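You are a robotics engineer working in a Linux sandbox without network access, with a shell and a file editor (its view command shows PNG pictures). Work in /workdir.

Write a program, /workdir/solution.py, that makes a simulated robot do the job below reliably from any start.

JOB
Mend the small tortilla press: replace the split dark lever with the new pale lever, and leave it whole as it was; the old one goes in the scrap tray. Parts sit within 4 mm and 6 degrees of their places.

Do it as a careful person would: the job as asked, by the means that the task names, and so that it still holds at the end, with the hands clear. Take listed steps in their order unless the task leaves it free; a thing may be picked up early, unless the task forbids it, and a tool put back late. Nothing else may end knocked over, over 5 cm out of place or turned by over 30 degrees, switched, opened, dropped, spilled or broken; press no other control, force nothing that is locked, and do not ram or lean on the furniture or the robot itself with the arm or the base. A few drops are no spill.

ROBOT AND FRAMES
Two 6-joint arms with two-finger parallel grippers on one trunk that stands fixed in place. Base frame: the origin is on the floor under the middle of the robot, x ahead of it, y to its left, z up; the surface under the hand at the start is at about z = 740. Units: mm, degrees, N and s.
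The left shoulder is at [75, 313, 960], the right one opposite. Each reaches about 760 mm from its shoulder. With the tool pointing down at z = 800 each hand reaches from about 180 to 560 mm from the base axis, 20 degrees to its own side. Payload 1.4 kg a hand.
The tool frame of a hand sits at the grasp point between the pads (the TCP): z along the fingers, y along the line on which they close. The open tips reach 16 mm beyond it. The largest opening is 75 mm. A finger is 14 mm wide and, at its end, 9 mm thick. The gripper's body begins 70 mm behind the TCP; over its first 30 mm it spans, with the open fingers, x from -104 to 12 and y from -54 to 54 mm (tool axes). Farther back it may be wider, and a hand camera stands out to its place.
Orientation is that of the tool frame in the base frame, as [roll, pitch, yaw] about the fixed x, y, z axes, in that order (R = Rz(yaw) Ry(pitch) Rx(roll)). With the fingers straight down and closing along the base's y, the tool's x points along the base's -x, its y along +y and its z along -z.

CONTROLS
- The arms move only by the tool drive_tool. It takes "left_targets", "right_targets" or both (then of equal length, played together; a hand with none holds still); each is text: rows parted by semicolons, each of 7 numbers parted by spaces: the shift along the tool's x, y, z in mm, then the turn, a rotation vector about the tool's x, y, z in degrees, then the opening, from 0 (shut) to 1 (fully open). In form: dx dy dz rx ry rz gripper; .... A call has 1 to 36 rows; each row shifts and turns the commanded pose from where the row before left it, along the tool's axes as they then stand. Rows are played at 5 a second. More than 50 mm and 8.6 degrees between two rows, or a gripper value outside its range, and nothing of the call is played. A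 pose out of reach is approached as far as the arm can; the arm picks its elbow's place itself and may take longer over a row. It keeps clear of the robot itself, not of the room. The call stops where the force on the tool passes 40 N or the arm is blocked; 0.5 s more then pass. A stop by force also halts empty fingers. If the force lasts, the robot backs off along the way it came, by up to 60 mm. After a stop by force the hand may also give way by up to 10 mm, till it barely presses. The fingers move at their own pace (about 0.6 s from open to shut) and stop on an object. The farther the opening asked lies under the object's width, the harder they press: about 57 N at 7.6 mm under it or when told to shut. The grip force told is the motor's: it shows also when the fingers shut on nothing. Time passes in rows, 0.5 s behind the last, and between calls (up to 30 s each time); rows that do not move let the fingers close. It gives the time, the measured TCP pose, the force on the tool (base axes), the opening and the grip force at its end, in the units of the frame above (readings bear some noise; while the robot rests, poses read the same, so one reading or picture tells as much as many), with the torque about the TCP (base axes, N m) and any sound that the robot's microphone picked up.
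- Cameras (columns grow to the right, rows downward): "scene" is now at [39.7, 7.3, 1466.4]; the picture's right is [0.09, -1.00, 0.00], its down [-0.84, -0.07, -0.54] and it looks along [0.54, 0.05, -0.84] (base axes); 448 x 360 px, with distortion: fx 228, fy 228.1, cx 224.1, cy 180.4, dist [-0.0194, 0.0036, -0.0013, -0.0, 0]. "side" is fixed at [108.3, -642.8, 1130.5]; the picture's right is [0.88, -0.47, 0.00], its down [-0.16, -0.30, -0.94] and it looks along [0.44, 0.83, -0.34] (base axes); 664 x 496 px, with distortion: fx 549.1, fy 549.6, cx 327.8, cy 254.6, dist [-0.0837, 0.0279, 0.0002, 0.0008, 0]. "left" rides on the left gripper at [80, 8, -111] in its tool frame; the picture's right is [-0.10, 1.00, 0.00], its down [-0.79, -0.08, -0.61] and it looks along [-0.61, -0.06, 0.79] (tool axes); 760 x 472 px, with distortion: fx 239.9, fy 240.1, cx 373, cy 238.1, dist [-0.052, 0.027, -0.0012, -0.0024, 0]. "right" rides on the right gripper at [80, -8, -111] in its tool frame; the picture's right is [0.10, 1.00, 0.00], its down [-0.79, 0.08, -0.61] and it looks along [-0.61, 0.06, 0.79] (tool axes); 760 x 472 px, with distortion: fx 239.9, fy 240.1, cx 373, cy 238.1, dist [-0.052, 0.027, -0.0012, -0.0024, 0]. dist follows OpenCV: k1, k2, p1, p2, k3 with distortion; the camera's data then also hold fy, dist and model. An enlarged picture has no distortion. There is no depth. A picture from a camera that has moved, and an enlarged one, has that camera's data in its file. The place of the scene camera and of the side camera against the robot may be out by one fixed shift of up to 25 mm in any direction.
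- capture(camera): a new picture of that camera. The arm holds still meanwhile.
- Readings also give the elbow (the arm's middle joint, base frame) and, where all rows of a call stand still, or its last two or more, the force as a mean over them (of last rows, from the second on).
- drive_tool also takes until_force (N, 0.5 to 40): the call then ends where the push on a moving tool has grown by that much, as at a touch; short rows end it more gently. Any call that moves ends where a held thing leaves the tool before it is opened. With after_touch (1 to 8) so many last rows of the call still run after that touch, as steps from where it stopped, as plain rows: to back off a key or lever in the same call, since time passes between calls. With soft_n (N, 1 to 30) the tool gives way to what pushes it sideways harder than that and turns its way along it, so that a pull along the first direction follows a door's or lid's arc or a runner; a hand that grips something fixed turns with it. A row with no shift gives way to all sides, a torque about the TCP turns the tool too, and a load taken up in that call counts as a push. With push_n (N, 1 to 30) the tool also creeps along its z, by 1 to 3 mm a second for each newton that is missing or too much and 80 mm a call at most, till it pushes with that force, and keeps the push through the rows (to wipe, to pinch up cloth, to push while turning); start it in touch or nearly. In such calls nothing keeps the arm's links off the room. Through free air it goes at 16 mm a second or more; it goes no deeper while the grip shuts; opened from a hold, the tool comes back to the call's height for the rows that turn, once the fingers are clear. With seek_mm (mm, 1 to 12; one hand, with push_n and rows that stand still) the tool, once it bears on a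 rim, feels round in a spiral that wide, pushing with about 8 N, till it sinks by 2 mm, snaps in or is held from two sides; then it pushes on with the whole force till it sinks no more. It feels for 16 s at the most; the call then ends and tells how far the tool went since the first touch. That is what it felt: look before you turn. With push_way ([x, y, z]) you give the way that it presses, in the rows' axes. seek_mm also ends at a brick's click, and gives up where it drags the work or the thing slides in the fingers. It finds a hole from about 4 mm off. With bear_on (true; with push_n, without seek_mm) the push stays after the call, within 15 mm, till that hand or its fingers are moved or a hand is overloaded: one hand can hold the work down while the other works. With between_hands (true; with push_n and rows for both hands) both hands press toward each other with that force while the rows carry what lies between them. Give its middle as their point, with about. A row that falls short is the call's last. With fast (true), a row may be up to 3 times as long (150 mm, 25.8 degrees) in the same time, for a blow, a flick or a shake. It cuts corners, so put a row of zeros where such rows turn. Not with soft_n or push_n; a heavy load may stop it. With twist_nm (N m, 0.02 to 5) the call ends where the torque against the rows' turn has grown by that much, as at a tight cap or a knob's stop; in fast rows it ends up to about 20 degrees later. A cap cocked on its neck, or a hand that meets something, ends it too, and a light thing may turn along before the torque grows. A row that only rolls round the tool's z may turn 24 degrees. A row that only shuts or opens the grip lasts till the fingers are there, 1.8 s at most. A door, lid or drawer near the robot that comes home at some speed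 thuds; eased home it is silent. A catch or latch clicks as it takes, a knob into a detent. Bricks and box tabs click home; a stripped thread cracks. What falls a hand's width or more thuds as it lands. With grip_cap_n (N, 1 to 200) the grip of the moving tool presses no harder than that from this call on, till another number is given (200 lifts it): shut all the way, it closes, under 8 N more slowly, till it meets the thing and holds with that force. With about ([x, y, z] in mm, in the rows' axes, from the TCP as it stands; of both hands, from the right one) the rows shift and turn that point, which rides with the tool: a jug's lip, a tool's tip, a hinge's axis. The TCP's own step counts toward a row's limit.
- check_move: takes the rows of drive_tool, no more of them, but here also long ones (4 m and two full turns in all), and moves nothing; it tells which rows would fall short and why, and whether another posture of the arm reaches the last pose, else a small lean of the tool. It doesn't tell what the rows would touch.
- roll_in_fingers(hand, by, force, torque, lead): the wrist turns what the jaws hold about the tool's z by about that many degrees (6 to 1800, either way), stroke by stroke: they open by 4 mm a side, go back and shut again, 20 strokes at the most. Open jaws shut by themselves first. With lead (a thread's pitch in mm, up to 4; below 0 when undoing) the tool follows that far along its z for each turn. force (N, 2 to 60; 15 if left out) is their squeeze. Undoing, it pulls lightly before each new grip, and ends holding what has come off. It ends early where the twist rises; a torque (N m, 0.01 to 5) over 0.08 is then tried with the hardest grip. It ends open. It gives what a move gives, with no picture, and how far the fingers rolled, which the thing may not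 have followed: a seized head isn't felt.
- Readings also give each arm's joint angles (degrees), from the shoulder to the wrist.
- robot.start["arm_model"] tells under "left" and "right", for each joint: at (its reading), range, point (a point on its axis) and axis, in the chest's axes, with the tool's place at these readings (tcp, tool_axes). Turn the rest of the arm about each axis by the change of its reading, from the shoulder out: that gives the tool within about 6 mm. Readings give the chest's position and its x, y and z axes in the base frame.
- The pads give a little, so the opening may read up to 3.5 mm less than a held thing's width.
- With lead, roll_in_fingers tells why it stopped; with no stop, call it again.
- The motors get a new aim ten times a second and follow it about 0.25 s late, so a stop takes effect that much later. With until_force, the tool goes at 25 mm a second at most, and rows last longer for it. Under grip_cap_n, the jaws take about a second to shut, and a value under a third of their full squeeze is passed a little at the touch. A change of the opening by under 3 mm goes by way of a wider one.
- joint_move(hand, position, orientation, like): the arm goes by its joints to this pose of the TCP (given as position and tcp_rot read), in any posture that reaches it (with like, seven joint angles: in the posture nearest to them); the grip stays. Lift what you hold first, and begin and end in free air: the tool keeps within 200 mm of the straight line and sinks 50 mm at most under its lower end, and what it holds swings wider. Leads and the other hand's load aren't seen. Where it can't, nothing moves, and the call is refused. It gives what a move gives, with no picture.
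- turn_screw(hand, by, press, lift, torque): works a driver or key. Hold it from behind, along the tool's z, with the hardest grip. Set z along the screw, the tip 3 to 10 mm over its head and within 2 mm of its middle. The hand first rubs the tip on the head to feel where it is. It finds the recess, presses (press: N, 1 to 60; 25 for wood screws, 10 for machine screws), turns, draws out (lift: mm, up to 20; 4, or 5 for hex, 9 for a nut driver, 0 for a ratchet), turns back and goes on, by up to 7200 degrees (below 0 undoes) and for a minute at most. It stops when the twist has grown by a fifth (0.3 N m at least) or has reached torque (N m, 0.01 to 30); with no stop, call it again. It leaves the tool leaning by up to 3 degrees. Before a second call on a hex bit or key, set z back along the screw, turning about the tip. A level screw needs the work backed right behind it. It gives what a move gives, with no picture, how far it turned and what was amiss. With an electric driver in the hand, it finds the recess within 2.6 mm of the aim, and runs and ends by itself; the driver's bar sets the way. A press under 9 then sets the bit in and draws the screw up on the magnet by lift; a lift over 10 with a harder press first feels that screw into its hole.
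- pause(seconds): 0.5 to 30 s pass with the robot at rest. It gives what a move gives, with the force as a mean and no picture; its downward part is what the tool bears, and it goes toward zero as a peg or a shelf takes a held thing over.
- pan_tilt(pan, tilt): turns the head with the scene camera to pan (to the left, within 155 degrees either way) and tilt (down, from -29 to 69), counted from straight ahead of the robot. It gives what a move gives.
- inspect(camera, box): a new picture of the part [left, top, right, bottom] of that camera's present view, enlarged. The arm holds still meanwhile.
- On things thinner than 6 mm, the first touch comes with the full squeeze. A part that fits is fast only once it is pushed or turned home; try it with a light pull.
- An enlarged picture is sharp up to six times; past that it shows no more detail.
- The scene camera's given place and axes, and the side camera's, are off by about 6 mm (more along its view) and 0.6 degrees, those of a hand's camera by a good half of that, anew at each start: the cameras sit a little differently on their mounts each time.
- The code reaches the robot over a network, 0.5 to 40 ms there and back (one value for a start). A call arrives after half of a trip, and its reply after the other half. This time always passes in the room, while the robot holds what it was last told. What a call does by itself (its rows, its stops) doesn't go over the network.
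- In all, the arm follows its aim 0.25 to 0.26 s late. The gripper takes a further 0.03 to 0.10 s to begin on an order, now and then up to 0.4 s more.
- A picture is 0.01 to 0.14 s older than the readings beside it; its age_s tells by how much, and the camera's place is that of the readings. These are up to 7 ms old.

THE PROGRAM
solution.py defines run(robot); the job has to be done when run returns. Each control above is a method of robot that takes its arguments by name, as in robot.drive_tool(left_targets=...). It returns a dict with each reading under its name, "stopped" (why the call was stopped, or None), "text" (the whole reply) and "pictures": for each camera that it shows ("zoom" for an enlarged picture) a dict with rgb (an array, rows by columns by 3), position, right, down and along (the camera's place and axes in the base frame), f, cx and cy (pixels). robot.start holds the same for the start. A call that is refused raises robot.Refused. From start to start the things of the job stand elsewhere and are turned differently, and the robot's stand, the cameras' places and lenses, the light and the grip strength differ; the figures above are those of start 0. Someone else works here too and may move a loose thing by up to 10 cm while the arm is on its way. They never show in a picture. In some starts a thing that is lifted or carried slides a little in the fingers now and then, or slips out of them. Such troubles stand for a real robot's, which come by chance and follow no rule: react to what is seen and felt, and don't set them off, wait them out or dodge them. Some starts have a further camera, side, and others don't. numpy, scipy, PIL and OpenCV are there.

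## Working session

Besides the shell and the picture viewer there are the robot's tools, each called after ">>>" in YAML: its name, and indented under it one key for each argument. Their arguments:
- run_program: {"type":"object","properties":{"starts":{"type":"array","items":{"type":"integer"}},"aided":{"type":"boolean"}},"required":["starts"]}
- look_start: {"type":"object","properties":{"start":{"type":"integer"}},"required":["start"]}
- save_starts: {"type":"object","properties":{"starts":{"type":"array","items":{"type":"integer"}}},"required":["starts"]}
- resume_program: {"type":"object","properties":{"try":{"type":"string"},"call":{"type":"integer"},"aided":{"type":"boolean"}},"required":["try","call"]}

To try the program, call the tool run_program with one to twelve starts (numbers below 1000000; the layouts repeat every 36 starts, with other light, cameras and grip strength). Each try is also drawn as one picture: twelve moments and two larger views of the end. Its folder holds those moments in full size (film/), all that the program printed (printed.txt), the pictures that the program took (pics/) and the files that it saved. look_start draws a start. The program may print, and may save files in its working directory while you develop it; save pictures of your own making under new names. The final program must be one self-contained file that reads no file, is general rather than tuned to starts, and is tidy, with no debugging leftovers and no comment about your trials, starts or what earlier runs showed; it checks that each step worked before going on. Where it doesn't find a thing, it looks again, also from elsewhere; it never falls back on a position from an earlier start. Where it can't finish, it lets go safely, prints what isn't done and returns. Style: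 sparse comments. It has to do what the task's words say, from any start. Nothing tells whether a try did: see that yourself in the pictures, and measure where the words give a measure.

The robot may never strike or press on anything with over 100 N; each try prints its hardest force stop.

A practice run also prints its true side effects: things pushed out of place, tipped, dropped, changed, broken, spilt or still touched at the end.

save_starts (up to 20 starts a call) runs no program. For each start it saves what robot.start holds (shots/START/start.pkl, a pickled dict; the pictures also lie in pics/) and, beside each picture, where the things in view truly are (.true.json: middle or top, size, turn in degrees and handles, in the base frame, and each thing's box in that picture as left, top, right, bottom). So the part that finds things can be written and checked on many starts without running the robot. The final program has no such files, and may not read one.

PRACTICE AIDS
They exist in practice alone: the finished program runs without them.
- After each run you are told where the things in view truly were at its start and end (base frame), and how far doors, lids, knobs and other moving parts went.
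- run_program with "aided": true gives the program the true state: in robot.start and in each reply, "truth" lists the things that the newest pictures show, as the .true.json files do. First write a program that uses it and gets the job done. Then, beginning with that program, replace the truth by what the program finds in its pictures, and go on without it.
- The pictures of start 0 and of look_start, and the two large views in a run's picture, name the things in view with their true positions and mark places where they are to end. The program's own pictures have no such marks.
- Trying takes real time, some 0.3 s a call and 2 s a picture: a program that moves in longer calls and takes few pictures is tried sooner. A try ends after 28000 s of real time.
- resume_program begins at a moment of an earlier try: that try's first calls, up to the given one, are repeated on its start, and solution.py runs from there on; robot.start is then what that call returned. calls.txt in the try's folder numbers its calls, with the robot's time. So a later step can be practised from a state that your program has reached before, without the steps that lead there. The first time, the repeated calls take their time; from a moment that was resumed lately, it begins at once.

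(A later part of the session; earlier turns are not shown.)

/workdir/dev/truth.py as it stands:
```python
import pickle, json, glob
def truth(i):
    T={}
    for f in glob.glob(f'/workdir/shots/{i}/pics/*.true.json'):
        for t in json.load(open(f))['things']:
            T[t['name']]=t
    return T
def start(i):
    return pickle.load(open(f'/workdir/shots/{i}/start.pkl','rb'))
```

```bash
cd /workdir; cut -c1-125 runs/004_start0/printed.txt | head -46; ls runs/004_start0 runs/004_start0/pics | grep -v json | tr '\n' ' '
cat > dev/mont.py <<'E'
import sys, cv2, numpy as np
def mont(ims,cols,out,scale=1):
    h=max(i.shape[0] for i in ims);w=max(i.shape[1] for i in ims)
    ims=[cv2.copyMakeBorder(i,0,h-i.shape[0],0,w-i.shape[1],cv2.BORDER_CONSTANT) for i in ims]
    while len(ims)%cols: ims.append(np.zeros_like(ims[0]))
    m=np.vstack([np.hstack(ims[i:i+cols]) for i in range(0,len(ims),cols)])
    if scale!=1: m=cv2.resize(m,None,fx=scale,fy=scale,interpolation=cv2.INTER_AREA)
    cv2.imwrite(out,m)
if __name__=='__main__':
    mont([cv2.imread(f) for f in sys.argv[4:]],int(sys.argv[2]),sys.argv[1],float(sys.argv[3]))
E
python3 - <<'E'
import pickle,sys
sys.path.insert(0,'dev')
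from mont import mont
L=pickle.load(open('runs/004_start0/log.pkl','rb'))
ims=[p['rgb'][:,:,::-1].copy() for c,b,p in L]
mont(ims[:6],3,'/tmp/a.png',0.85); mont(ims[7:13],2,'/tmp/b.png'); mont(ims[13:],2,'/tmp/c.png')
E
```

```text
right t 3.6 cmd [ 300. -420.  950.] err [-12.1   3.3  -1.3] rot [-0.48  1.41 -1.29] F [-5.2, 3.7, -3.4] None [] [-22.9, 6.8, 
right t 5.2 cmd [ 330. -330.  950.] err [-9.5 -5.2 -1.1] rot [-0.49  0.81  2.1 ] F [-6.7, -0.6, -3.3] None [] [-9.9, 8.2, 0.0
right t 6.9 cmd [ 330. -330.  950.] err [-8.9 -3.9 -1.2] rot [-0.48  0.81  0.5 ] F [-5.6, -0.2, -1.2] None [] [-9.9, 8.2, 0.0
right t 8.5 cmd [ 330. -330.  950.] err [-8.7 -3.9 -1.1] rot [-0.43  0.68  0.5 ] F [-4.7, -0.6, -1.4] None [] [-9.9, 8.2, 0.0
right t 10.1 cmd [ 300. -420.  950.] err [-3.2  2.6 -0.1] rot [-0.58  0.81 -2.2 ] F [-3.4, 2.7, -1.0] None [] [-22.5, 8.1, 0.
left t 12.8 cmd [400. 300. 960.] err [-6.9  4.1  2.6] rot [ 0.12  0.6  -0.9 ] F [-8.3, 1.2, -3.3] None [] [1.8, 23.3, 0.0, 80
left t 13.9 cmd [400. 300. 960.] err [-6.8  3.8  2.7] rot [ 0.08  0.5  -0.7 ] F [-9.2, 0.7, -3.5] None [] [1.9, 23.4, 0.0, 80
left t 15.1 cmd [400. 300. 960.] err [-6.7  3.7  2.7] rot [ 0.08  0.5  -0.7 ] F [-8.9, 1.3, -3.4] None [] [1.9, 23.4, 0.0, 80
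left t 16.2 cmd [400. 300. 960.] err [-6.5  3.7  2.8] rot [ 0.08  0.5  -0.7 ] F [-9.7, 1.7, -2.9] None [] [1.9, 23.4, 0.0, 80
left t 16.9 cmd [401. 300. 960.] err [-4.9  3.6  3.7] rot [ 0.07  0.19 -0.6 ] F [-10.2, 0.7, -3.6] None [] [1.9, 23.7, 0.0, 7
left t 17.6 cmd [402. 300. 960.] err [-5.8  3.6  3.6] rot [ 0.07  0.19 -0.6 ] F [-8.7, 1.0, -2.9] None [] [1.9, 23.7, 0.0, 79
left t 18.3 cmd [403. 300. 960.] err [-6.1  3.4  3.1] rot [ 0.07  0.19 -0.6 ] F [-10.2, 1.9, -3.9] None [] [1.9, 23.9, 0.0, 7
left t 19.1 cmd [404. 300. 960.] err [-5.2  3.3  2.8] rot [ 0.03  0.09 -0.6 ] F [-10.1, 0.8, -3.7] None [] [1.9, 24.2, 0.0, 7
left t 19.8 cmd [405. 300. 960.] err [-5.6  3.4  3.5] rot [ 0.09 -0.03 -0.6 ] F [-10.5, 1.2, -2.9] None [] [1.9, 24.3, 0.0, 7
left t 20.5 cmd [406. 300. 960.] err [-4.7  3.   2.9] rot [ 0.06 -0.13 -0.6 ] F [-9.7, 1.7, -4.0] None [] [1.9, 24.6, 0.0, 78
left t 21.2 cmd [405. 300. 960.] err [-3.6  2.9  3. ] rot [ 0.06 -0.13 -0.5 ] F [-8.3, 1.6, -2.6] None [] [1.9, 24.6, 0.0, 78
left t 21.9 cmd [404. 300. 960.] err [-2.5  2.8  3. ] rot [ 0.06 -0.13 -0.5 ] F [-5.1, 1.3, -2.1] None [] [1.9, 24.6, 0.0, 78
left t 22.6 cmd [403. 300. 960.] err [-1.5  2.7  3.1] rot [ 0.06 -0.13 -0.5 ] F [-3.9, 1.9, -1.6] None [] [1.9, 24.6, 0.0, 78
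left t 23.4 cmd [402. 300. 960.] err [-0.4  2.7  3.1] rot [ 0.12 -0.26 -0.5 ] F [0.5, 0.4, 1.7] None [] [1.9, 24.6, 0.0, 78.4
left t 24.1 cmd [401. 300. 960.] err [0.6 2.7 3.1] rot [ 0.12 -0.26 -0.5 ] F [1.8, 1.6, 2.3] None [] [1.9, 24.6, 0.0, 78.4, 7
left t 24.8 cmd [400. 300. 960.] err [1.5 2.5 3. ] rot [ 0.12 -0.26 -0.4 ] F [3.2, 0.8, 2.2] None [] [2.0, 24.6, 0.0, 78.4, 7
left t 25.5 cmd [399. 300. 960.] err [2.5 2.5 3. ] rot [ 0.02 -0.22 -0.4 ] F [3.8, 1.2, 2.2] None [] [2.0, 24.6, 0.0, 78.4, 7
left t 26.2 cmd [398. 300. 960.] err [2.7 2.5 2.4] rot [ 0.09 -0.03 -0.4 ] F [5.1, 0.5, 3.6] None [] [2.0, 24.6, 0.0, 78.6, 7
left t 27.0 cmd [398. 301. 960.] err [2.6 1.5 2.3] rot [ 0.09 -0.03 -0.4 ] F [4.6, 0.7, 2.9] None [] [2.0, 24.6, 0.0, 78.6, 7
left t 27.7 cmd [398. 302. 960.] err [2.6 0.6 2.3] rot [ 0.09 -0.03 -0.4 ] F [4.5, 1.3, 2.4] None [] [2.0, 24.6, 0.0, 78.6, 7
left t 28.4 cmd [398. 303. 960.] err [ 2.5 -0.1  2.2] rot [ 0.09 -0.03 -0.4 ] F [4.9, 1.0, 3.2] None [] [1.9, 24.6, 0.0, 78.7
left t 29.1 cmd [398. 304. 960.] err [ 2.4 -0.4  2.2] rot [ 0.13  0.06 -0.3 ] F [4.9, 0.9, 2.5] None [] [1.8, 24.6, 0.0, 78.7
left t 29.8 cmd [398. 305. 960.] err [ 2.3 -1.5  2.2] rot [ 0.13  0.06 -0.3 ] F [2.9, -0.1, 2.3] None [] [1.8, 24.6, 0.0, 78.
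left t 30.6 cmd [398. 306. 960.] err [ 2.4 -1.9  2.1] rot [ 0.13  0.06 -0.2 ] F [3.2, -0.1, 1.9] None [] [1.7, 24.6, 0.0, 78.
left t 31.3 cmd [398. 305. 960.] err [ 2.3 -1.2  2.1] rot [ 0.13  0.06 -0.3 ] F [2.7, -0.4, 2.5] None [] [1.8, 24.6, 0.0, 78.
left t 32.1 cmd [398. 304. 960.] err [ 2.1 -0.4  1.9] rot [ 0.13  0.06 -0.3 ] F [5.6, -0.3, 3.1] None [] [1.8, 24.6, 0.0, 78.
left t 32.8 cmd [398. 303. 960.] err [ 1.9 -0.2  1.6] rot [ 0.07  0.19 -0.4 ] F [4.3, -0.2, 3.3] None [] [1.9, 24.5, 0.0, 78.
left t 33.5 cmd [398. 302. 960.] err [1.8 0.4 1.6] rot [ 0.07  0.19 -0.4 ] F [3.9, 0.5, 1.3] None [] [2.0, 24.6, 0.0, 78.8, 7
left t 34.2 cmd [398. 301. 960.] err [1.7 1.3 1.5] rot [ 0.07  0.19 -0.4 ] F [2.3, 0.8, 1.8] None [] [2.0, 24.6, 0.0, 78.8, 7
left t 35.0 cmd [398. 300. 960.] err [1.3 2.2 1.4] rot [ 0.07  0.19 -0.4 ] F [6.0, 1.2, 3.4] None [] [2.0, 24.5, 0.0, 78.9, 7
left t 35.7 cmd [398. 299. 960.] err [1.4 2.5 1.3] rot [ 0.1   0.28 -0.4 ] F [3.6, 0.8, 2.2] None [] [2.1, 24.6, 0.0, 78.9, 7
left t 36.4 cmd [398. 298. 960.] err [1.4 2.3 1.4] rot [ 0.1   0.28 -0.4 ] F [3.3, 1.1, 0.7] None [] [2.3, 24.6, 0.0, 78.9, 7
left t 37.1 cmd [398. 298. 961.] err [1.4 2.2 0.3] rot [ 0.1   0.28 -0.4 ] F [2.9, 1.0, 2.3] None [] [2.3, 24.6, 0.0, 78.9, 7
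left t 37.8 cmd [398. 298. 962.] err [ 1.3  2.1 -0.6] rot [ 0.1   0.28 -0.4 ] F [3.2, 1.1, 1.0] None [] [2.3, 24.6, 0.0, 78.9
left t 38.6 cmd [398. 298. 963.] err [ 1.   2.1 -1.5] rot [ 0.14  0.38 -0.4 ] F [0.8, 2.3, -0.5] None [] [2.3, 24.5, 0.0, 78.
left t 39.3 cmd [398. 298. 964.] err [ 1.   2.  -2.5] rot [ 0.14  0.38 -0.4 ] F [1.2, 1.6, -1.6] None [] [2.3, 24.5, 0.0, 78.
left t 40.0 cmd [398. 298. 965.] err [ 0.5  2.2 -3.5] rot [ 0.14  0.38 -0.4 ] F [-0.7, 0.4, -1.8] None [] [2.3, 24.5, 0.0, 78
left t 40.7 cmd [398. 298. 966.] err [ 0.5  2.1 -4.4] rot [ 0.14  0.38 -0.4 ] F [-2.0, 1.5, -2.6] None [] [2.3, 24.6, 0.0, 78
left t 41.5 cmd [398. 298. 965.] err [ 0.5  2.1 -3.4] rot [ 0.14  0.38 -0.4 ] F [-2.0, 0.5, -2.5] None [] [2.3, 24.6, 0.0, 78
left t 42.2 cmd [398. 298. 964.] err [ 0.8  2.  -2.5] rot [ 0.14  0.38 -0.4 ] F [-0.4, 1.0, -0.5] None [] [2.3, 24.5, 0.0, 78
left t 42.9 cmd [398. 298. 963.] err [ 1.   1.9 -1.5] rot [ 0.1   0.28 -0.4 ] F [0.8, 0.8, -0.5] None [] [2.4, 24.6, 0.0, 78.
runs/004_start0: calls.txt film film.png log.pkl pics printed.txt solution.py  runs/004_start0/pics: 000_left.png 000_right.png 000_scene.png 000_side.png 002_side.png 005_side.png 006_right.png 008_right.png 009_side.png 011_right.png 013_zoom.png 067_left.png 069_left.png 070_zoom.png 073_left.png 074_zoom.png 075_side.png 077_left.png 078_zoom.png 081_left.png 082_zoom.png 085_left.png 086_zoom.png 
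```

View /tmp/a.png

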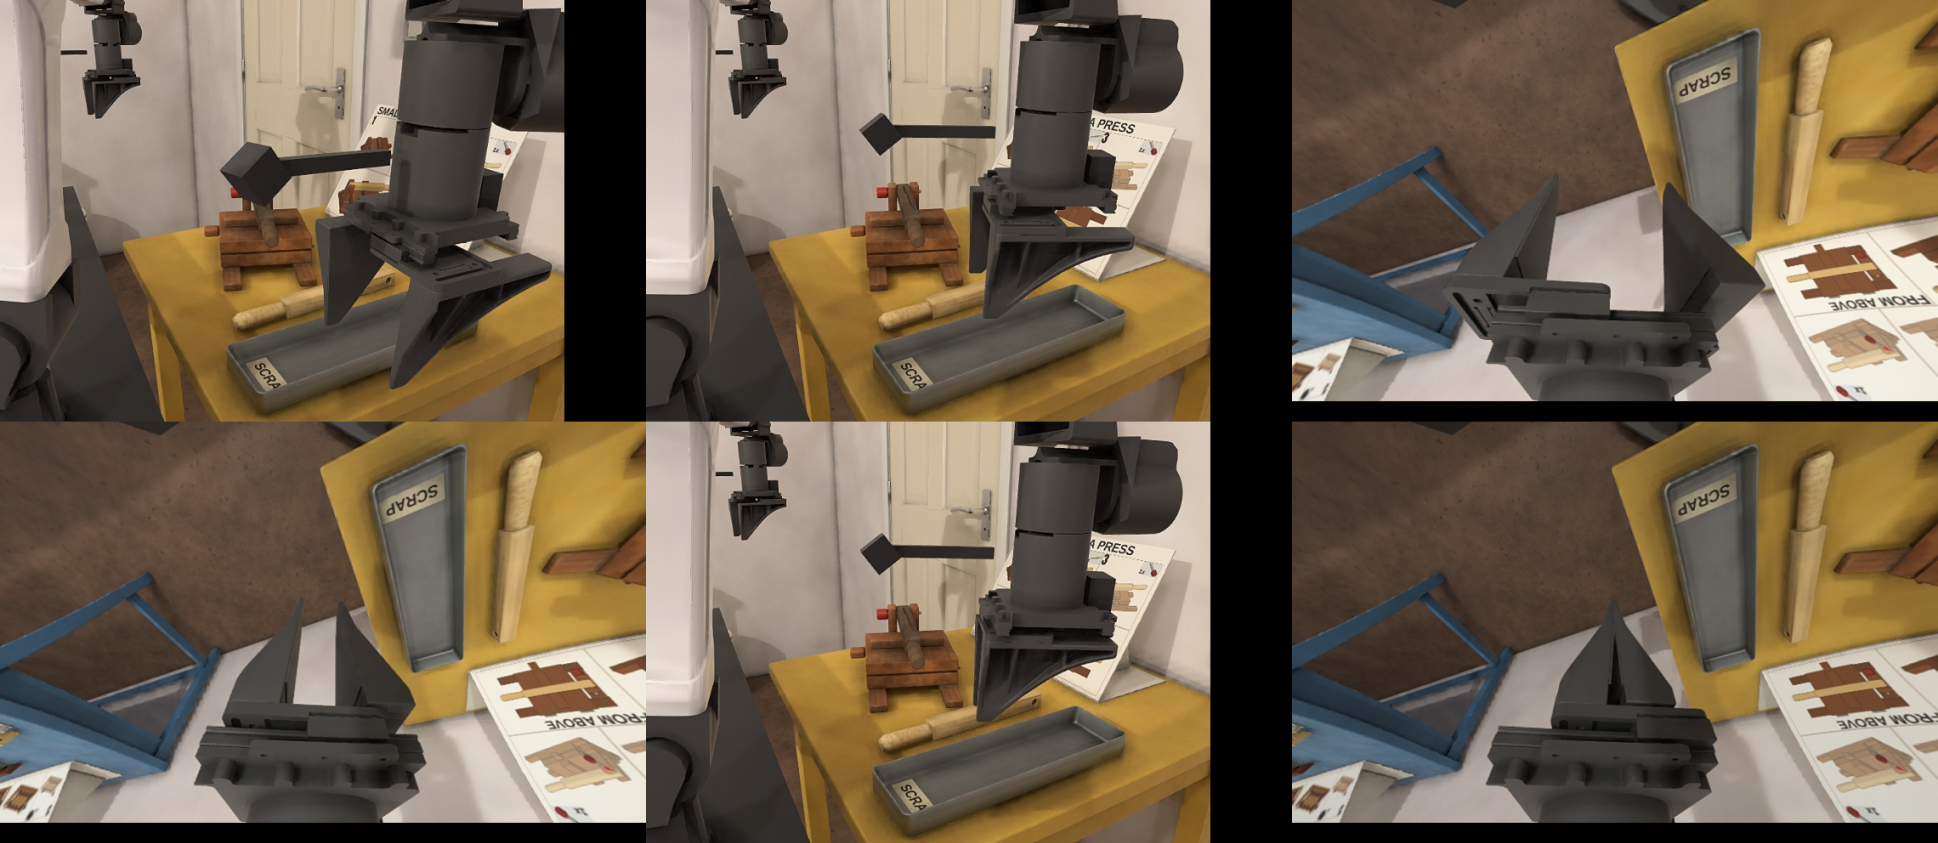

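View /tmp/b.png

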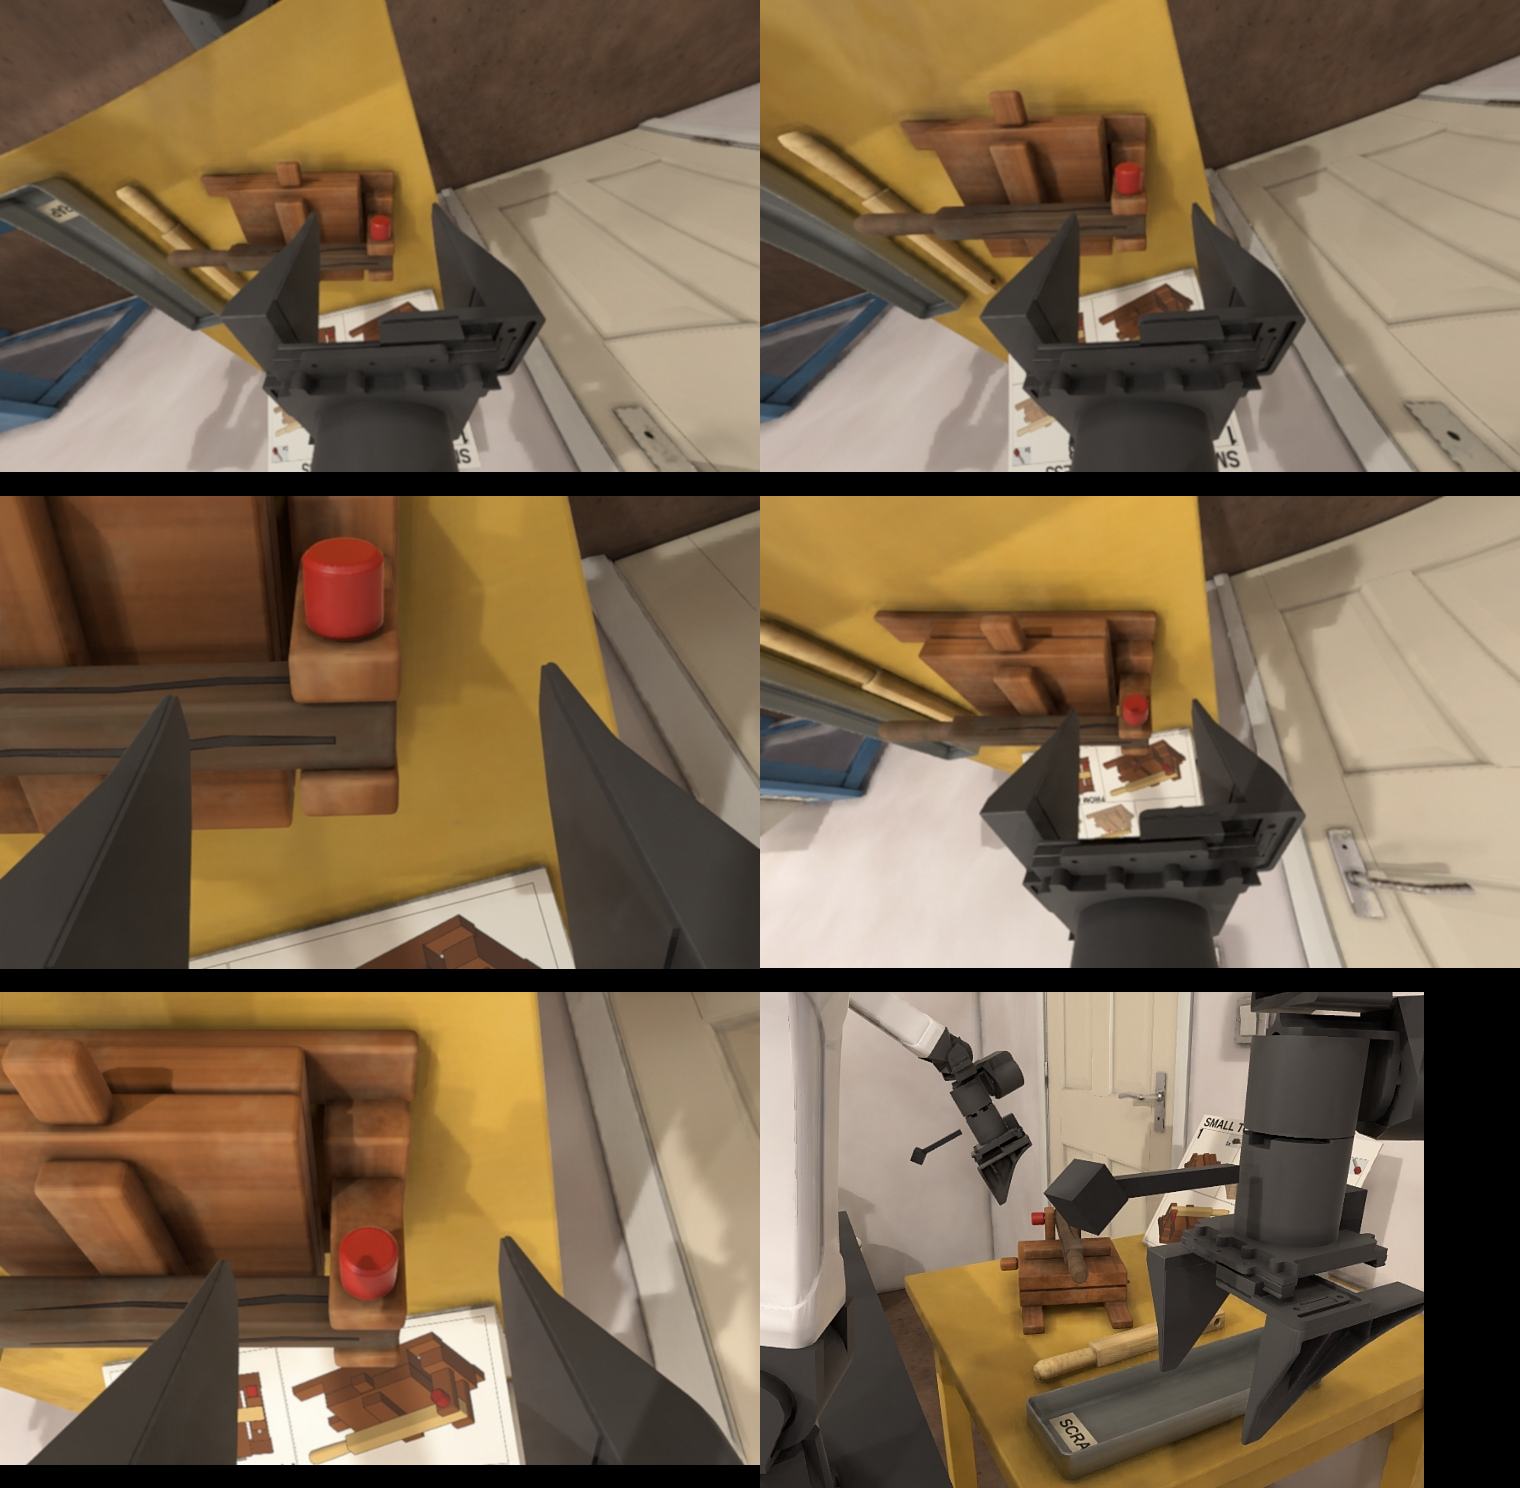

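View /tmp/c.png

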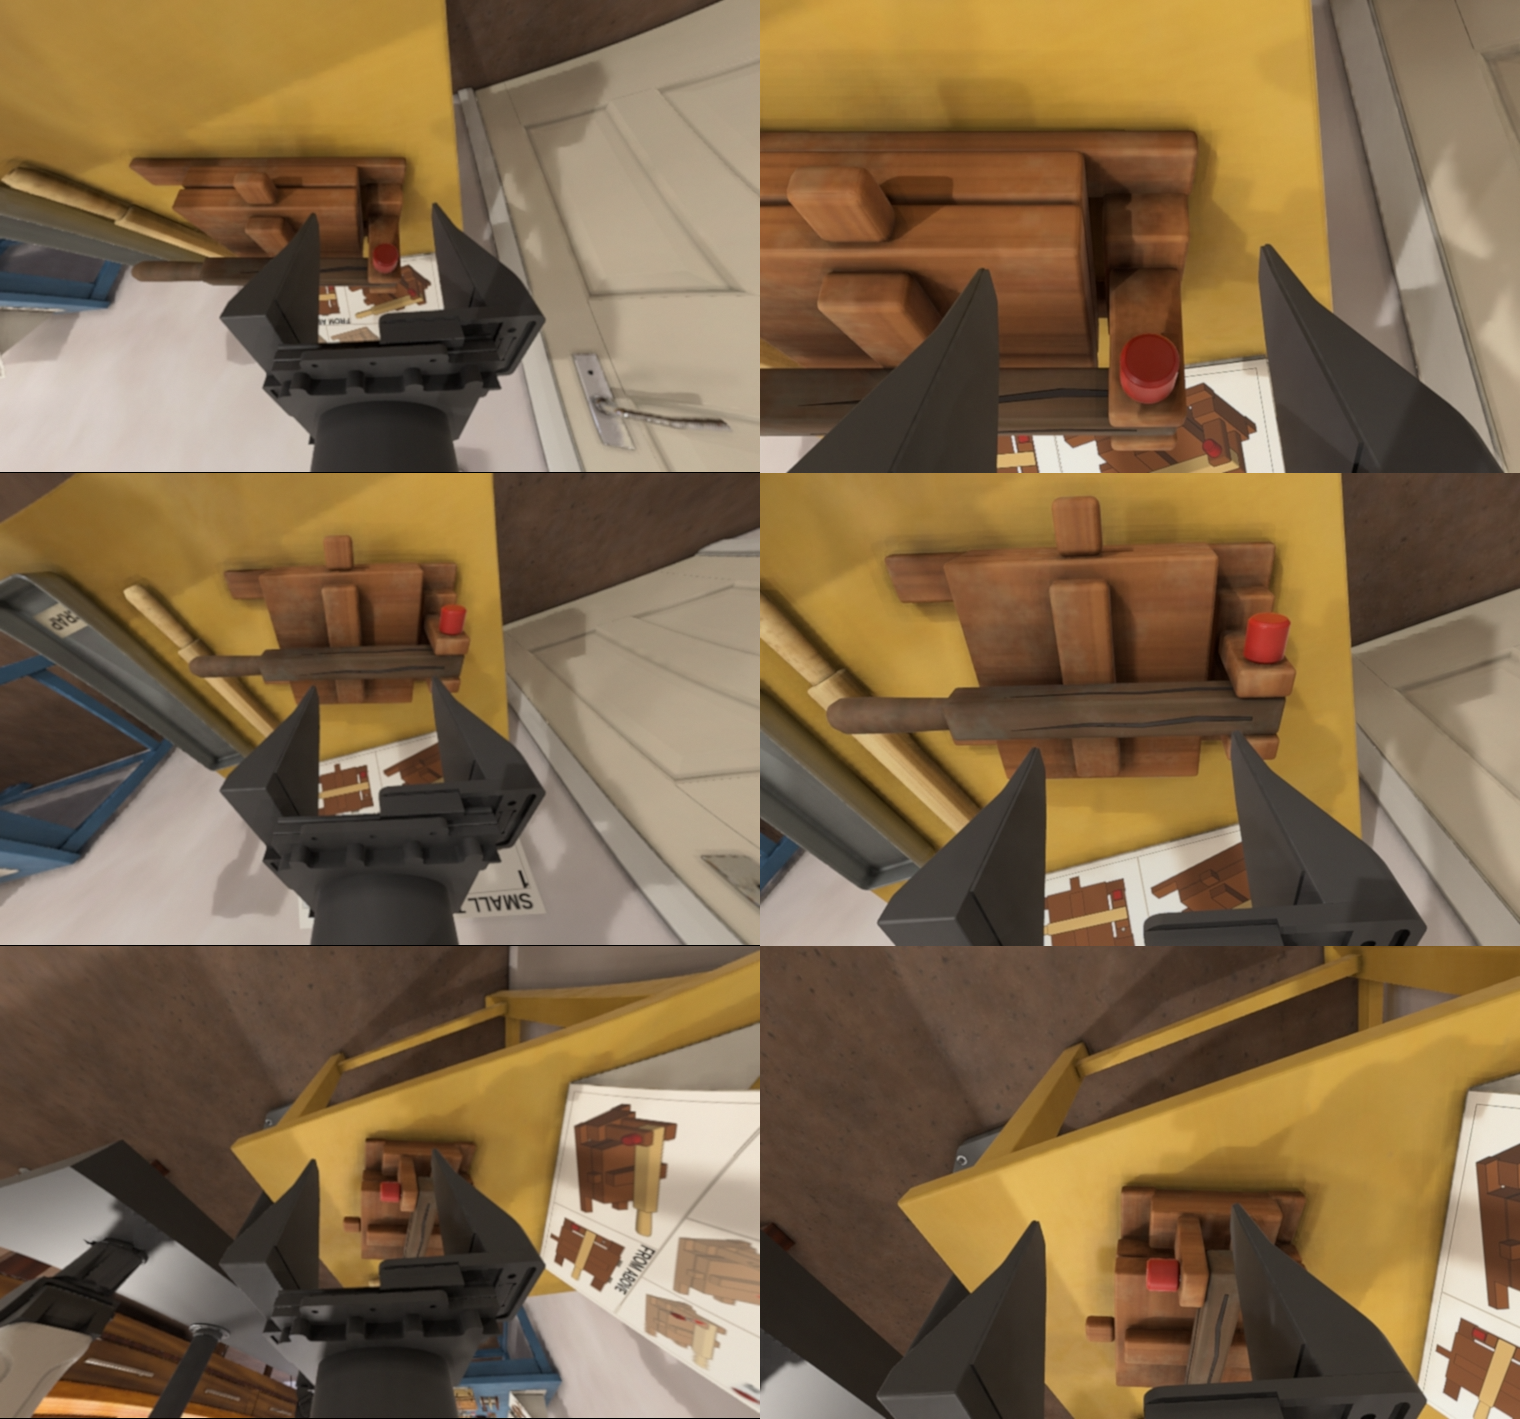

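```bash
cd /workdir/dev; python3 - <<'E'
from truth import *
import numpy as np
np.set_printoptions(precision=2,suppress=True)
D={k:[] for k in ['press','pin','lid','handle','pivot']}
for i in range(36):
    T=truth(i); L=T['split dark lever']; 
    d=np.array(T['small tortilla press lid']['pivot'][:2])-T['small tortilla press lid']['handles'][0][:2]
    a=np.arctan2(d[1],d[0])-np.pi/2
    R=np.array([[np.cos(a),-np.sin(a)],[np.sin(a),np.cos(a)]])
    f=lambda p:R.T@(np.array(p[:2])-L['centre'][:2])
    D['press'].append(f(T['small tortilla press']['centre']));D['pin'].append(f(T['red-knobbed pivot pin']['centre']))
    l=T['small tortilla press lid']
    D['lid'].append(f(l['centre']));D['handle'].append(f(l['handles'][0]));D['pivot'].append(f(l['pivot']))
    n=T['new pale lever']
    if n['tilt'] or n['size']!=[303,28,28] or T['small tortilla press']['size']!=[284,170,116]: print(i,n)
for k,v in D.items(): print(k,np.mean(v,0),np.std(v,0))
for i in range(36):
    s=start(i);print(i,[ (c,round(p['f']),p['rgb'].shape[:2]) for c,p in s['pictures'].items()], s['pictures']['scene']['position'], s['pictures']['left']['dist']) if i<6 else 0
from scipy.spatial.transform import Rotation as Rot
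for i in range(6):
    s=start(i)
    for h in ('left','right'):
        p=s['pictures'][h];R=Rot.from_euler('xyz',s[h+'_tcp_rot'],degrees=True).as_matrix()
        print(i,h,R.T@(p['position']-s[h+'_position']),(R.T@p['right']).round(3).tolist(),(R.T@p['along']).round(3).tolist(),p['cx'],p['cy'])
E
python3 - <<'E'
import pickle,cv2
L=pickle.load(open('/workdir/runs/004_start0/log.pkl','rb'))
cv2.imwrite('/tmp/a.png',cv2.resize(L[6][2]['rgb'][:,:,::-1],None,fx=2.5,fy=2.5,interpolation=cv2.INTER_CUBIC))
E
```

```text
press [-15.54   0.03] [0.41 0.47]
pin [-135.54   -8.54] [0.32 0.47]
lid [-23.63  -2.05] [0.37 0.51]
handle [ -23.54 -102.11] [0.31 0.36]
pivot [-23.54  88.43] [0.31 0.46]
0 [('scene', 228, (360, 448)), ('right', 240, (472, 760)), ('left', 240, (472, 760)), ('side', 549, (496, 664))] [  39.7    7.3 1466.4] [-0.05  0.03 -0.   -0.    0.  ]
1 [('scene', 212, (360, 448)), ('right', 240, (472, 760)), ('left', 240, (472, 760)), ('side', 622, (496, 664))] [  47.7  -15.8 1476.2] [-0.05  0.03 -0.   -0.    0.  ]
2 [('scene', 193, (360, 448)), ('right', 240, (472, 760)), ('left', 240, (472, 760)), ('side', 622, (496, 664))] [  25.9   -7.9 1455. ] [-0.05  0.03 -0.   -0.    0.  ]
3 [('scene', 195, (360, 448)), ('right', 240, (472, 760)), ('left', 240, (472, 760)), ('side', 550, (496, 664))] [  30.8   20.9 1460.6] [-0.05  0.03 -0.   -0.    0.  ]
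4 [('scene', 223, (360, 448)), ('right', 240, (472, 760)), ('left', 240, (472, 760)), ('side', 622, (496, 664))] [  25.6  -12.7 1455.3] [-0.05  0.03 -0.   -0.    0.  ]
5 [('scene', 200, (360, 448)), ('right', 240, (472, 760)), ('left', 240, (472, 760)), ('side', 622, (496, 664))] [  30.9  -29.6 1463.1] [-0.05  0.03 -0.   -0.    0.  ]
0 left [  80.66    7.11 -109.88] [-0.1, 0.995, 0.0] [-0.61, -0.061, 0.79] 373.0 238.1
0 right [  81.35   -8.16 -111.09] [0.096, 0.995, 0.001] [-0.61, 0.058, 0.791] 373.0 238.1
1 left [  81.08    7.48 -110.04] [-0.098, 0.995, -0.002] [-0.609, -0.059, 0.791] 373.0 238.1
1 right [  79.57   -7.12 -108.65] [0.096, 0.995, -0.001] [-0.609, 0.059, 0.791] 373.0 238.1
2 left [  80.77    7.47 -109.88] [-0.096, 0.995, -0.001] [-0.61, -0.058, 0.791] 373.0 238.1
2 right [  81.51   -8.   -110.79] [0.099, 0.995, 0.0] [-0.61, 0.06, 0.79] 373.0 238.1
3 left [  80.57    8.41 -110.02] [-0.099, 0.995, -0.001] [-0.61, -0.06, 0.79] 373.0 238.1
3 right [  79.9    -7.19 -111.11] [0.097, 0.995, 0.0] [-0.61, 0.059, 0.79] 373.0 238.1
4 left [  80.57    6.93 -110.19] [-0.097, 0.995, -0.002] [-0.609, -0.058, 0.791] 373.0 238.1
4 right [  81.25   -8.85 -110.95] [0.098, 0.995, -0.002] [-0.608, 0.062, 0.791] 373.0 238.1
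5 left [  80.77    8.31 -110.22] [-0.098, 0.995, -0.0] [-0.609, -0.06, 0.791] 373.0 238.1
5 right [  80.08   -7.27 -110.78] [0.097, 0.995, 0.0] [-0.608, 0.059, 0.791] 373.0 238.1
```

View /tmp/a.png

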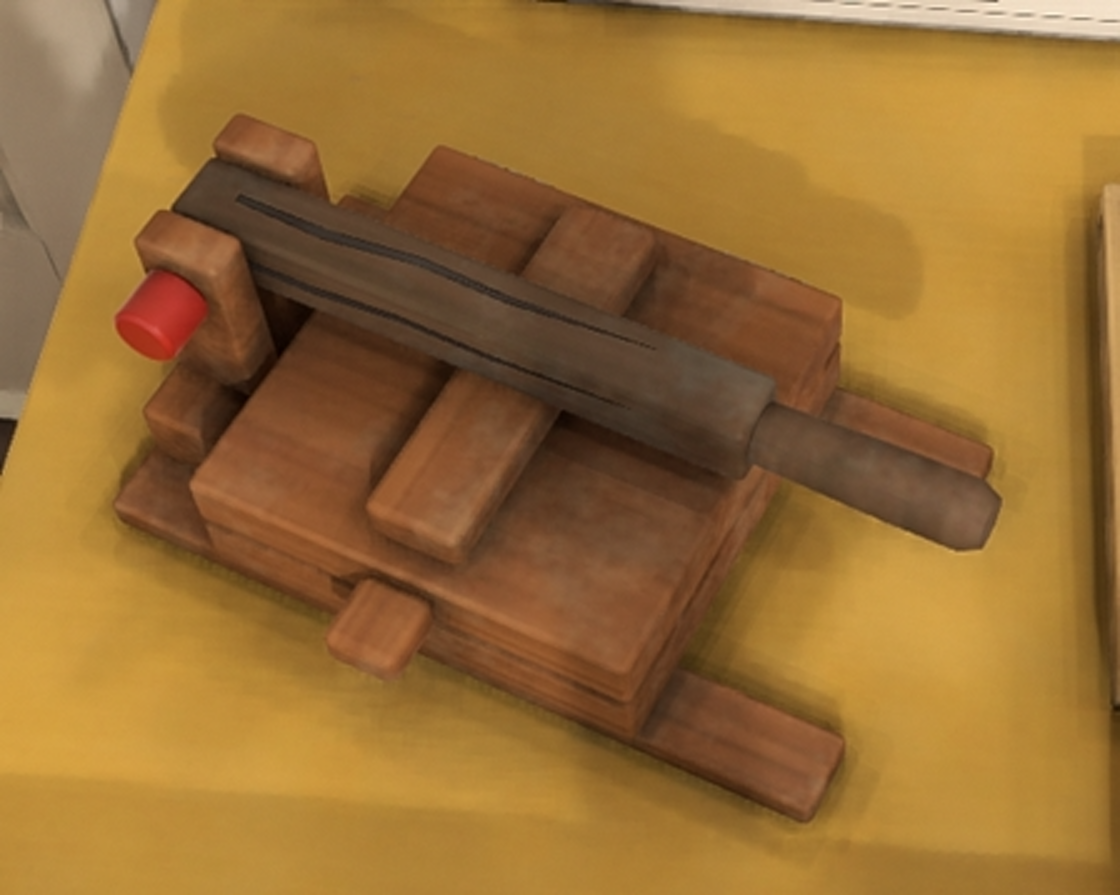

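```bash
cd /workdir/dev; cat > geo.py <<'E'
import cv2
import numpy as np
from scipy.spatial.transform import Rotation

X, Y, Z = np.eye(3)


# ---------------------------------------------------------------- frames

def frame(p=(0, 0, 0), R=None):
    T = np.eye(4)
    T[:3, 3] = p
    if R is not None:
        T[:3, :3] = R
    return T


def turn(vector):
    return Rotation.from_rotvec(np.asarray(vector, float), degrees=True).as_matrix()


def turn_of(R):
    return Rotation.from_matrix(R[:3, :3]).as_rotvec(degrees=True)


def flat(x, y, z, yaw):
    return frame((x, y, z), turn(Z * yaw))


def inv(T):
    return frame(-T[:3, :3].T @ T[:3, 3], T[:3, :3].T)


def apply(T, points):
    return np.asarray(points, float) @ T[:3, :3].T + T[:3, 3]


def unit(v):
    return v / (np.linalg.norm(v, axis=-1, keepdims=True) + 1e-12)


def norm(v):
    return float(np.linalg.norm(v))


def heading(v):
    return float(np.degrees(np.arctan2(v[1], v[0])))


def wrap(angle, period=360):
    return (angle + period / 2) % period - period / 2
E
cat > vis0.py <<'E'
from geo import *
class Box:
    def __init__(self, x, y, z, r=2.5):
        self.lo, self.hi = np.array([x, y, z], float).T
        self.r = r
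    def edges(self, step, counts=None):
        out = []
        lo, hi = self.lo + self.r, self.hi - self.r
        E = np.eye(3)
        for a in range(3):
            b, c = (a + 1) % 3, (a + 2) % 3
            n = counts[a] if counts else max(3, int((hi[a] - lo[a]) / step))
            for sb in (-1, 1):
                for sc in (-1, 1):
                    p = np.zeros((n, 3))
                    p[:, a] = lo[a] + (hi[a] - lo[a]) * (np.arange(n) + .5) / n
                    p[:, b] = hi[b] if sb > 0 else lo[b]
                    p[:, c] = hi[c] if sc > 0 else lo[c]
                    out.append(np.hstack([p, np.tile([*E[a], *sb * E[b], *sc * E[c], self.r], (n, 1))]))
        return np.vstack(out)
    def blocks(self, eye, points):
        d = points - eye
        d[np.abs(d) < 1e-9] = 1e-9
        m=0.3*self.r
        t0, t1 = (self.lo + m - eye) / d, (self.hi - m - eye) / d
        near, far = np.minimum(t0, t1).max(1), np.maximum(t0, t1).min(1)
        return (near < far) & (near < 1) & (far > 0)
class Rod:
    def __init__(self, axis, span, at, radius, r=1.5):
        self.axis, self.span, self.at, self.radius, self.r = axis, span, np.array(at, float), radius, r
    def edges(self, step, counts=None):
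        E = np.eye(3)
        t, u, w = E[self.axis], E[(self.axis + 1) % 3], E[(self.axis + 2) % 3]
        a, b = self.span[0] + self.r, self.span[1] - self.r
        n = counts[0] if counts else max(3, int((b - a) / step))
        p = self.at + np.outer(a + (b - a) * (np.arange(n) + .5) / n, t)
        out = [np.hstack([p, np.tile([*t, *n1, *n2, self.radius], (n, 1))]) for n1, n2 in ((u, w), (w, -u), (-u, -w), (-w, u))]
        n = counts[1] if counts else max(8, int(6.3 * self.radius / step))
        phi = np.arange(n) * 2 * np.pi / n
        radial = np.outer(np.cos(phi), u) + np.outer(np.sin(phi), w)
        for s, side in ((a, -1), (b, 1)):
            out.append(np.hstack([self.at + s * t + radial * (self.radius - self.r), np.cross(t, radial), radial, np.tile([*side * t, self.r], (n, 1))]))
        return np.vstack(out)
    def blocks(self, eye, points):
        k = [i for i in range(3) if i != self.axis]
        o, d = eye - self.at, points - eye
        d[np.abs(d) < 1e-9] = 1e-9
        A, B, C = (d[:, k] ** 2).sum(1), d[:, k] @ o[k], o[k] @ o[k] - (self.radius - .3) ** 2
        root = np.sqrt(np.maximum(B * B - A * C, 0))
        t0, t1 = (self.span[0] + .5 - o[self.axis]) / d[:, self.axis], (self.span[1] - .5 - o[self.axis]) / d[:, self.axis]
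        near, far = np.maximum((-B - root) / A, np.minimum(t0, t1)), np.minimum((-B + root) / A, np.maximum(t0, t1))
        return (near < far) & (near < 1) & (far > 0)
def rim(E,eye):
    p,t,n1,n2,r=E[:,:3],E[:,3:6],E[:,6:9],E[:,9:12],E[:,12:]
    v=p-eye
    n=unit(np.cross(t,v)); n*=np.sign((n*(n1+n2)).sum(1,keepdims=True))
    ok=(n1*v).sum(1)*(n2*v).sum(1)<0
    return p+r*n,t,n,ok
class View:
    def __init__(s,pic):
        s.rgb=pic['rgb']; 
        R=np.column_stack([pic['right'],pic['down'],pic['along']]);U,_,V=np.linalg.svd(R)
        s.T=frame(pic['position'],U@V)
        s.f=np.array([pic['f'],pic.get('fy',pic['f'])]);s.c=np.array([pic['cx'],pic['cy']]);s.dist=pic.get('dist')
        g=np.log(cv2.GaussianBlur(s.rgb.astype(np.float32),(0,0),0.8)+12)
        s.feat=np.dstack([g[...,0]-g[...,1],(g[...,1]-g[...,2])*.7,g.mean(2)*.35]).astype(np.float32)
    def project(s,P):
        q=P[:,:2]/np.maximum(P[:,2:],1)
        if s.dist is not None:
            k1,k2,p1,p2,k3=s.dist;x,y=q.T;r2=x*x+y*y;k=1+k1*r2+k2*r2*r2+k3*r2**3
            q=np.column_stack([x*k+2*p1*x*y+p2*(r2+2*x*x),y*k+p1*(r2+2*y*y)+2*p2*x*y])
        return q*s.f+s.c
    def search(s,uv,nn,w):
        k=np.arange(-w-1,w+2);tt=nn[:,::-1]*[1,-1]
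        prof=0
        for o in (-2,0,2):
            m=(uv[:,None]+k[None,:,None]*nn[:,None]+o*tt[:,None]).astype(np.float32)
            prof=prof+cv2.remap(s.feat,m[...,0],m[...,1],cv2.INTER_LINEAR,borderMode=cv2.BORDER_REPLICATE)/3
        g=np.linalg.norm(prof[:,2:]-prof[:,:-2],axis=2)
        k=k[1:-1]
        sc=g*np.exp(-.5*(k/(w*.8))**2)
        sc[:,1:-1]*=(g[:,1:-1]>=g[:,2:])&(g[:,1:-1]>=g[:,:-2]); sc[:,[0,-1]]=0
        i=np.clip(sc.argmax(1),1,len(k)-2);a=np.arange(len(i))
        l,c,r=g[a,i-1],g[a,i],g[a,i+1]
        return k[i]+np.clip(.5*(l-r)/(l-2*c+r-1e-9),-1,1),c*(sc.max(1)>0)
E
cat > model0.py <<'E'
from vis0 import *
D0=dict(run_x0=-22,run_x1=262,run_y0=55,run_y1=85,run_h=15,lid_x0=27,lid_x1=197,lid_y=85,base_z1=40,lid_z0=41.5,lid_z1=67,
 rid_x0=97,rid_x1=127,rid_y=75,beam_x0=-16,beam_x1=16,beam_y=65,beam_z=40,ch_x0=-16,ch_x1=16,ch_y0=15,ch_y1=33,ch_z=115.5,
 tab_x=13,tab_y=115,tab_z0=46,tab_z1=64,lev_x1=210,h_r=12,kn_y0=-57.5,kn_y1=-33.5,kn_r=12,rr=2.5,lev_r=2.5,h_e=4,kn_e=1.5,lev_h=14,lev_w=14)
def model(d):
    class A:pass
    a=A();a.__dict__.update(d);r=a.rr
    return [Box((a.run_x0,a.run_x1),(-a.run_y1,-a.run_y0),(0,a.run_h),r),Box((a.run_x0,a.run_x1),(a.run_y0,a.run_y1),(0,a.run_h),r),
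     Box((a.lid_x0,a.lid_x1),(-a.lid_y,a.lid_y),(a.run_h,a.base_z1),r),Box((a.lid_x0,a.lid_x1),(-a.lid_y,a.lid_y),(a.lid_z0,a.lid_z1),r),
     Box((a.rid_x0,a.rid_x1),(-a.rid_y,a.rid_y),(a.lid_z1,84),r),Box((a.beam_x0,a.beam_x1),(-a.beam_y,a.beam_y),(a.run_h,a.beam_z),r),
     Box((a.ch_x0,a.ch_x1),(-a.ch_y1,-a.ch_y0),(a.beam_z,a.ch_z),r),Box((a.ch_x0,a.ch_x1),(a.ch_y0,a.ch_y1),(a.beam_z,a.ch_z),r),
     Box((112-a.tab_x,112+a.tab_x),(-a.tab_y,-82),(a.tab_z0,a.tab_z1),r),
     Box((-16,a.lev_x1),(-a.lev_w,a.lev_w),(98-a.lev_h,98+a.lev_h),a.lev_r),Rod(0,(a.lev_x1-8,287),(0,0,98),a.h_r,a.h_e),Rod(1,(a.kn_y0,a.kn_y1),(0,0,98),a.kn_r,a.kn_e)]
def counts(m,step=5):
    return [[max(3,int(v/step)) for v in s.hi-s.lo] if isinstance(s,Box) else [max(6,int((s.span[1]-s.span[0])/step)),24] for s in m]
CN=counts(model(D0))
def alledges(m):
    Es=[s.edges(5,c) for s,c in zip(m,CN)]
    return np.vstack(Es),np.concatenate([[i]*len(e) for i,e in enumerate(Es)])
def contour(v,m,T,grip=True):
    E,own=alledges(m);eye=inv(T)[:3,3]
    p,t,n,ok=rim(E,eye)
    for i,s in enumerate(m): ok&=~(s.blocks(eye,p+n*.5)&(own!=i))
    uv=v.project(apply(T,p));d=unit(v.project(apply(T,p+t*.5))-uv);nn=d[:,::-1]*[1,-1]
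    h,w=v.rgb.shape[:2]
    ok&=(uv[:,0]>5)&(uv[:,0]<w-5)&(uv[:,1]>5)&(uv[:,1]<h-5)&(apply(T,p)[:,2]>20)
    if not hasattr(v,'mask'):
        f=cv2.GaussianBlur(v.rgb.astype(np.float32),(0,0),1.5)
        mk=((f[...,0]<f[...,2]*1.2+3)&(f.max(2)<100)).astype(np.uint8)
        v.mask=cv2.dilate(cv2.morphologyEx(mk,cv2.MORPH_OPEN,np.ones((9,9))),np.ones((15,15)))
    i=np.where(ok)[0];i=i[v.mask[uv[i,1].astype(int),uv[i,0].astype(int)]==0]
    return i,p[i],uv[i],nn[i]
def draw(v,m,T,s=2):
    i,p,uv,nn=contour(v,m,T);im=cv2.resize(v.rgb[:,:,::-1],None,fx=s,fy=s,interpolation=cv2.INTER_CUBIC)
    for u in uv: cv2.circle(im,tuple(np.round(((u+.5)*s-.5)*8).astype(int)),10,(0,255,0),-1,cv2.LINE_AA,3)
    return im
def fitpose(v,m,T,ws=(30,20,14,10,6,4,4)):
    for w in ws:
      for rep in range(2):
        i,p,uv,nn=contour(v,m,T)
        d,st=v.search(uv,nn,w);c=p.mean(0)
        J=np.zeros((len(p),6))
        mv=lambda x:T@frame(c+x[:3],turn(x[3:]))@frame(-c)
        for k in range(6):
            J[:,k]=((v.project(apply(mv(np.eye(6)[k]*.01),p))-uv)*nn).sum(1)/.01
        x=np.zeros(6)
        for it in range(8):
            r=d-J@x;W=np.clip(st/.08,0,1)/(1+(r/(w*.3))**2)**2
            x=np.linalg.solve(J.T@(J*W[:,None])+np.eye(6)*1e-1*w,J.T@(W*d))
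        T=mv(x)
    return T,np.mean((abs(r)<1.5)&(st>.03))
E
cat > t1.py <<'E'
from model0 import *
import pickle,json
from mont import mont
np.set_printoptions(precision=2,suppress=True)
L=[(c,p) for c,b,p in pickle.load(open('/workdir/runs/004_start0/log.pkl','rb'))]
def ld(f):
    p=json.load(open(f+'.json'));p['rgb']=cv2.imread(f+'.png')[:,:,::-1].copy();return p
L=[('side',ld('/workdir/runs/003_start0/pics/001_zoom')),('side',ld('/workdir/runs/003_start0/pics/002_zoom'))]+[L[i] for i in (6,7,8,9,10,11,13,14,15,16,17,18)]
P=flat(477,134,740,-110.5)@frame((-135.5,0,0))
m=model(D0);out=[];ims=[];prev=None
for c,p in L:
    v=View(p);T=inv(v.T)@P
    best=None
    f=v.rgb.astype(float);red=((f[...,0]>2.6*f[...,1])&(f[...,0]>90)).astype(np.uint8)
    n,lab,st,ce=cv2.connectedComponentsWithStats(red);k=1+st[1:,4].argmax()
    ray=unit(np.array([*((ce[k]-v.c)/v.f),1]));kp=apply(T,[0,-45.5,98]);
    T=frame(R=Rotation.align_vectors([ray],[unit(kp)])[0].as_matrix())@T
    rng=np.random.default_rng(0);cands=[]
    for t in range(8):
        K=frame((0,-45,98));T1=T@K@frame(R=turn(rng.normal(size=3)*2*(t>0)))@inv(K)
        cands.append(fitpose(v,m,T1,(14,10,6,4,4) if t%2 else (30,20,14,10,6,4,4)))
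    T,q=max(cands,key=lambda c:c[1])
    E=P@inv(T);print(c,round(q,2),'cam err',E[:3,3]-v.T[:3,3],turn_of(E@inv(v.T)))
    out.append((p,T));ims.append(draw(v,m,T,1.5))
pickle.dump(out,open('/tmp/views.pkl','wb'))
mont([ims[i] for i in (0,2,7,11)],2,'/tmp/a.png',0.85)
E
python3 t1.py
```

```text
side 0.69 cam err [-1.27 12.2  -8.39] [ 0.8  -0.42  0.09]
side 0.78 cam err [ 0.36 15.94  1.46] [ 0.26 -0.01  0.04]
scene 0.68 cam err [-4.89 18.81 -7.17] [-0.44 -1.07 -0.02]
left 0.64 cam err [-3.47 -5.04 17.53] [0.88 1.21 4.61]
left 0.6 cam err [-2.26 -6.43 14.43] [0.99 1.08 4.63]
left 0.62 cam err [-10.01  -2.22   6.42] [-0.25 -1.06  4.51]
left 0.65 cam err [-14.86  -2.05   8.57] [-1.76  1.05  3.88]
left 0.49 cam err [-8.18  1.54  9.1 ] [-2.02  1.99  2.55]
left 0.65 cam err [-15.47  -3.43   9.15] [-1.62  1.6   4.22]
left 0.53 cam err [-10.88  -4.94  -0.44] [-2.25 -0.07  4.01]
left 0.66 cam err [-11.43  -4.11   9.33] [ 0.06 -1.04  4.55]
left 0.61 cam err [-10.27  -2.82   8.16] [-0.18 -0.78  4.48]
left 0.66 cam err [-12.73  15.62  10.58] [-0.63 -0.52  5.  ]
left 0.6 cam err [-12.18  14.9    8.52] [-0.55 -0.55  4.8 ]
```

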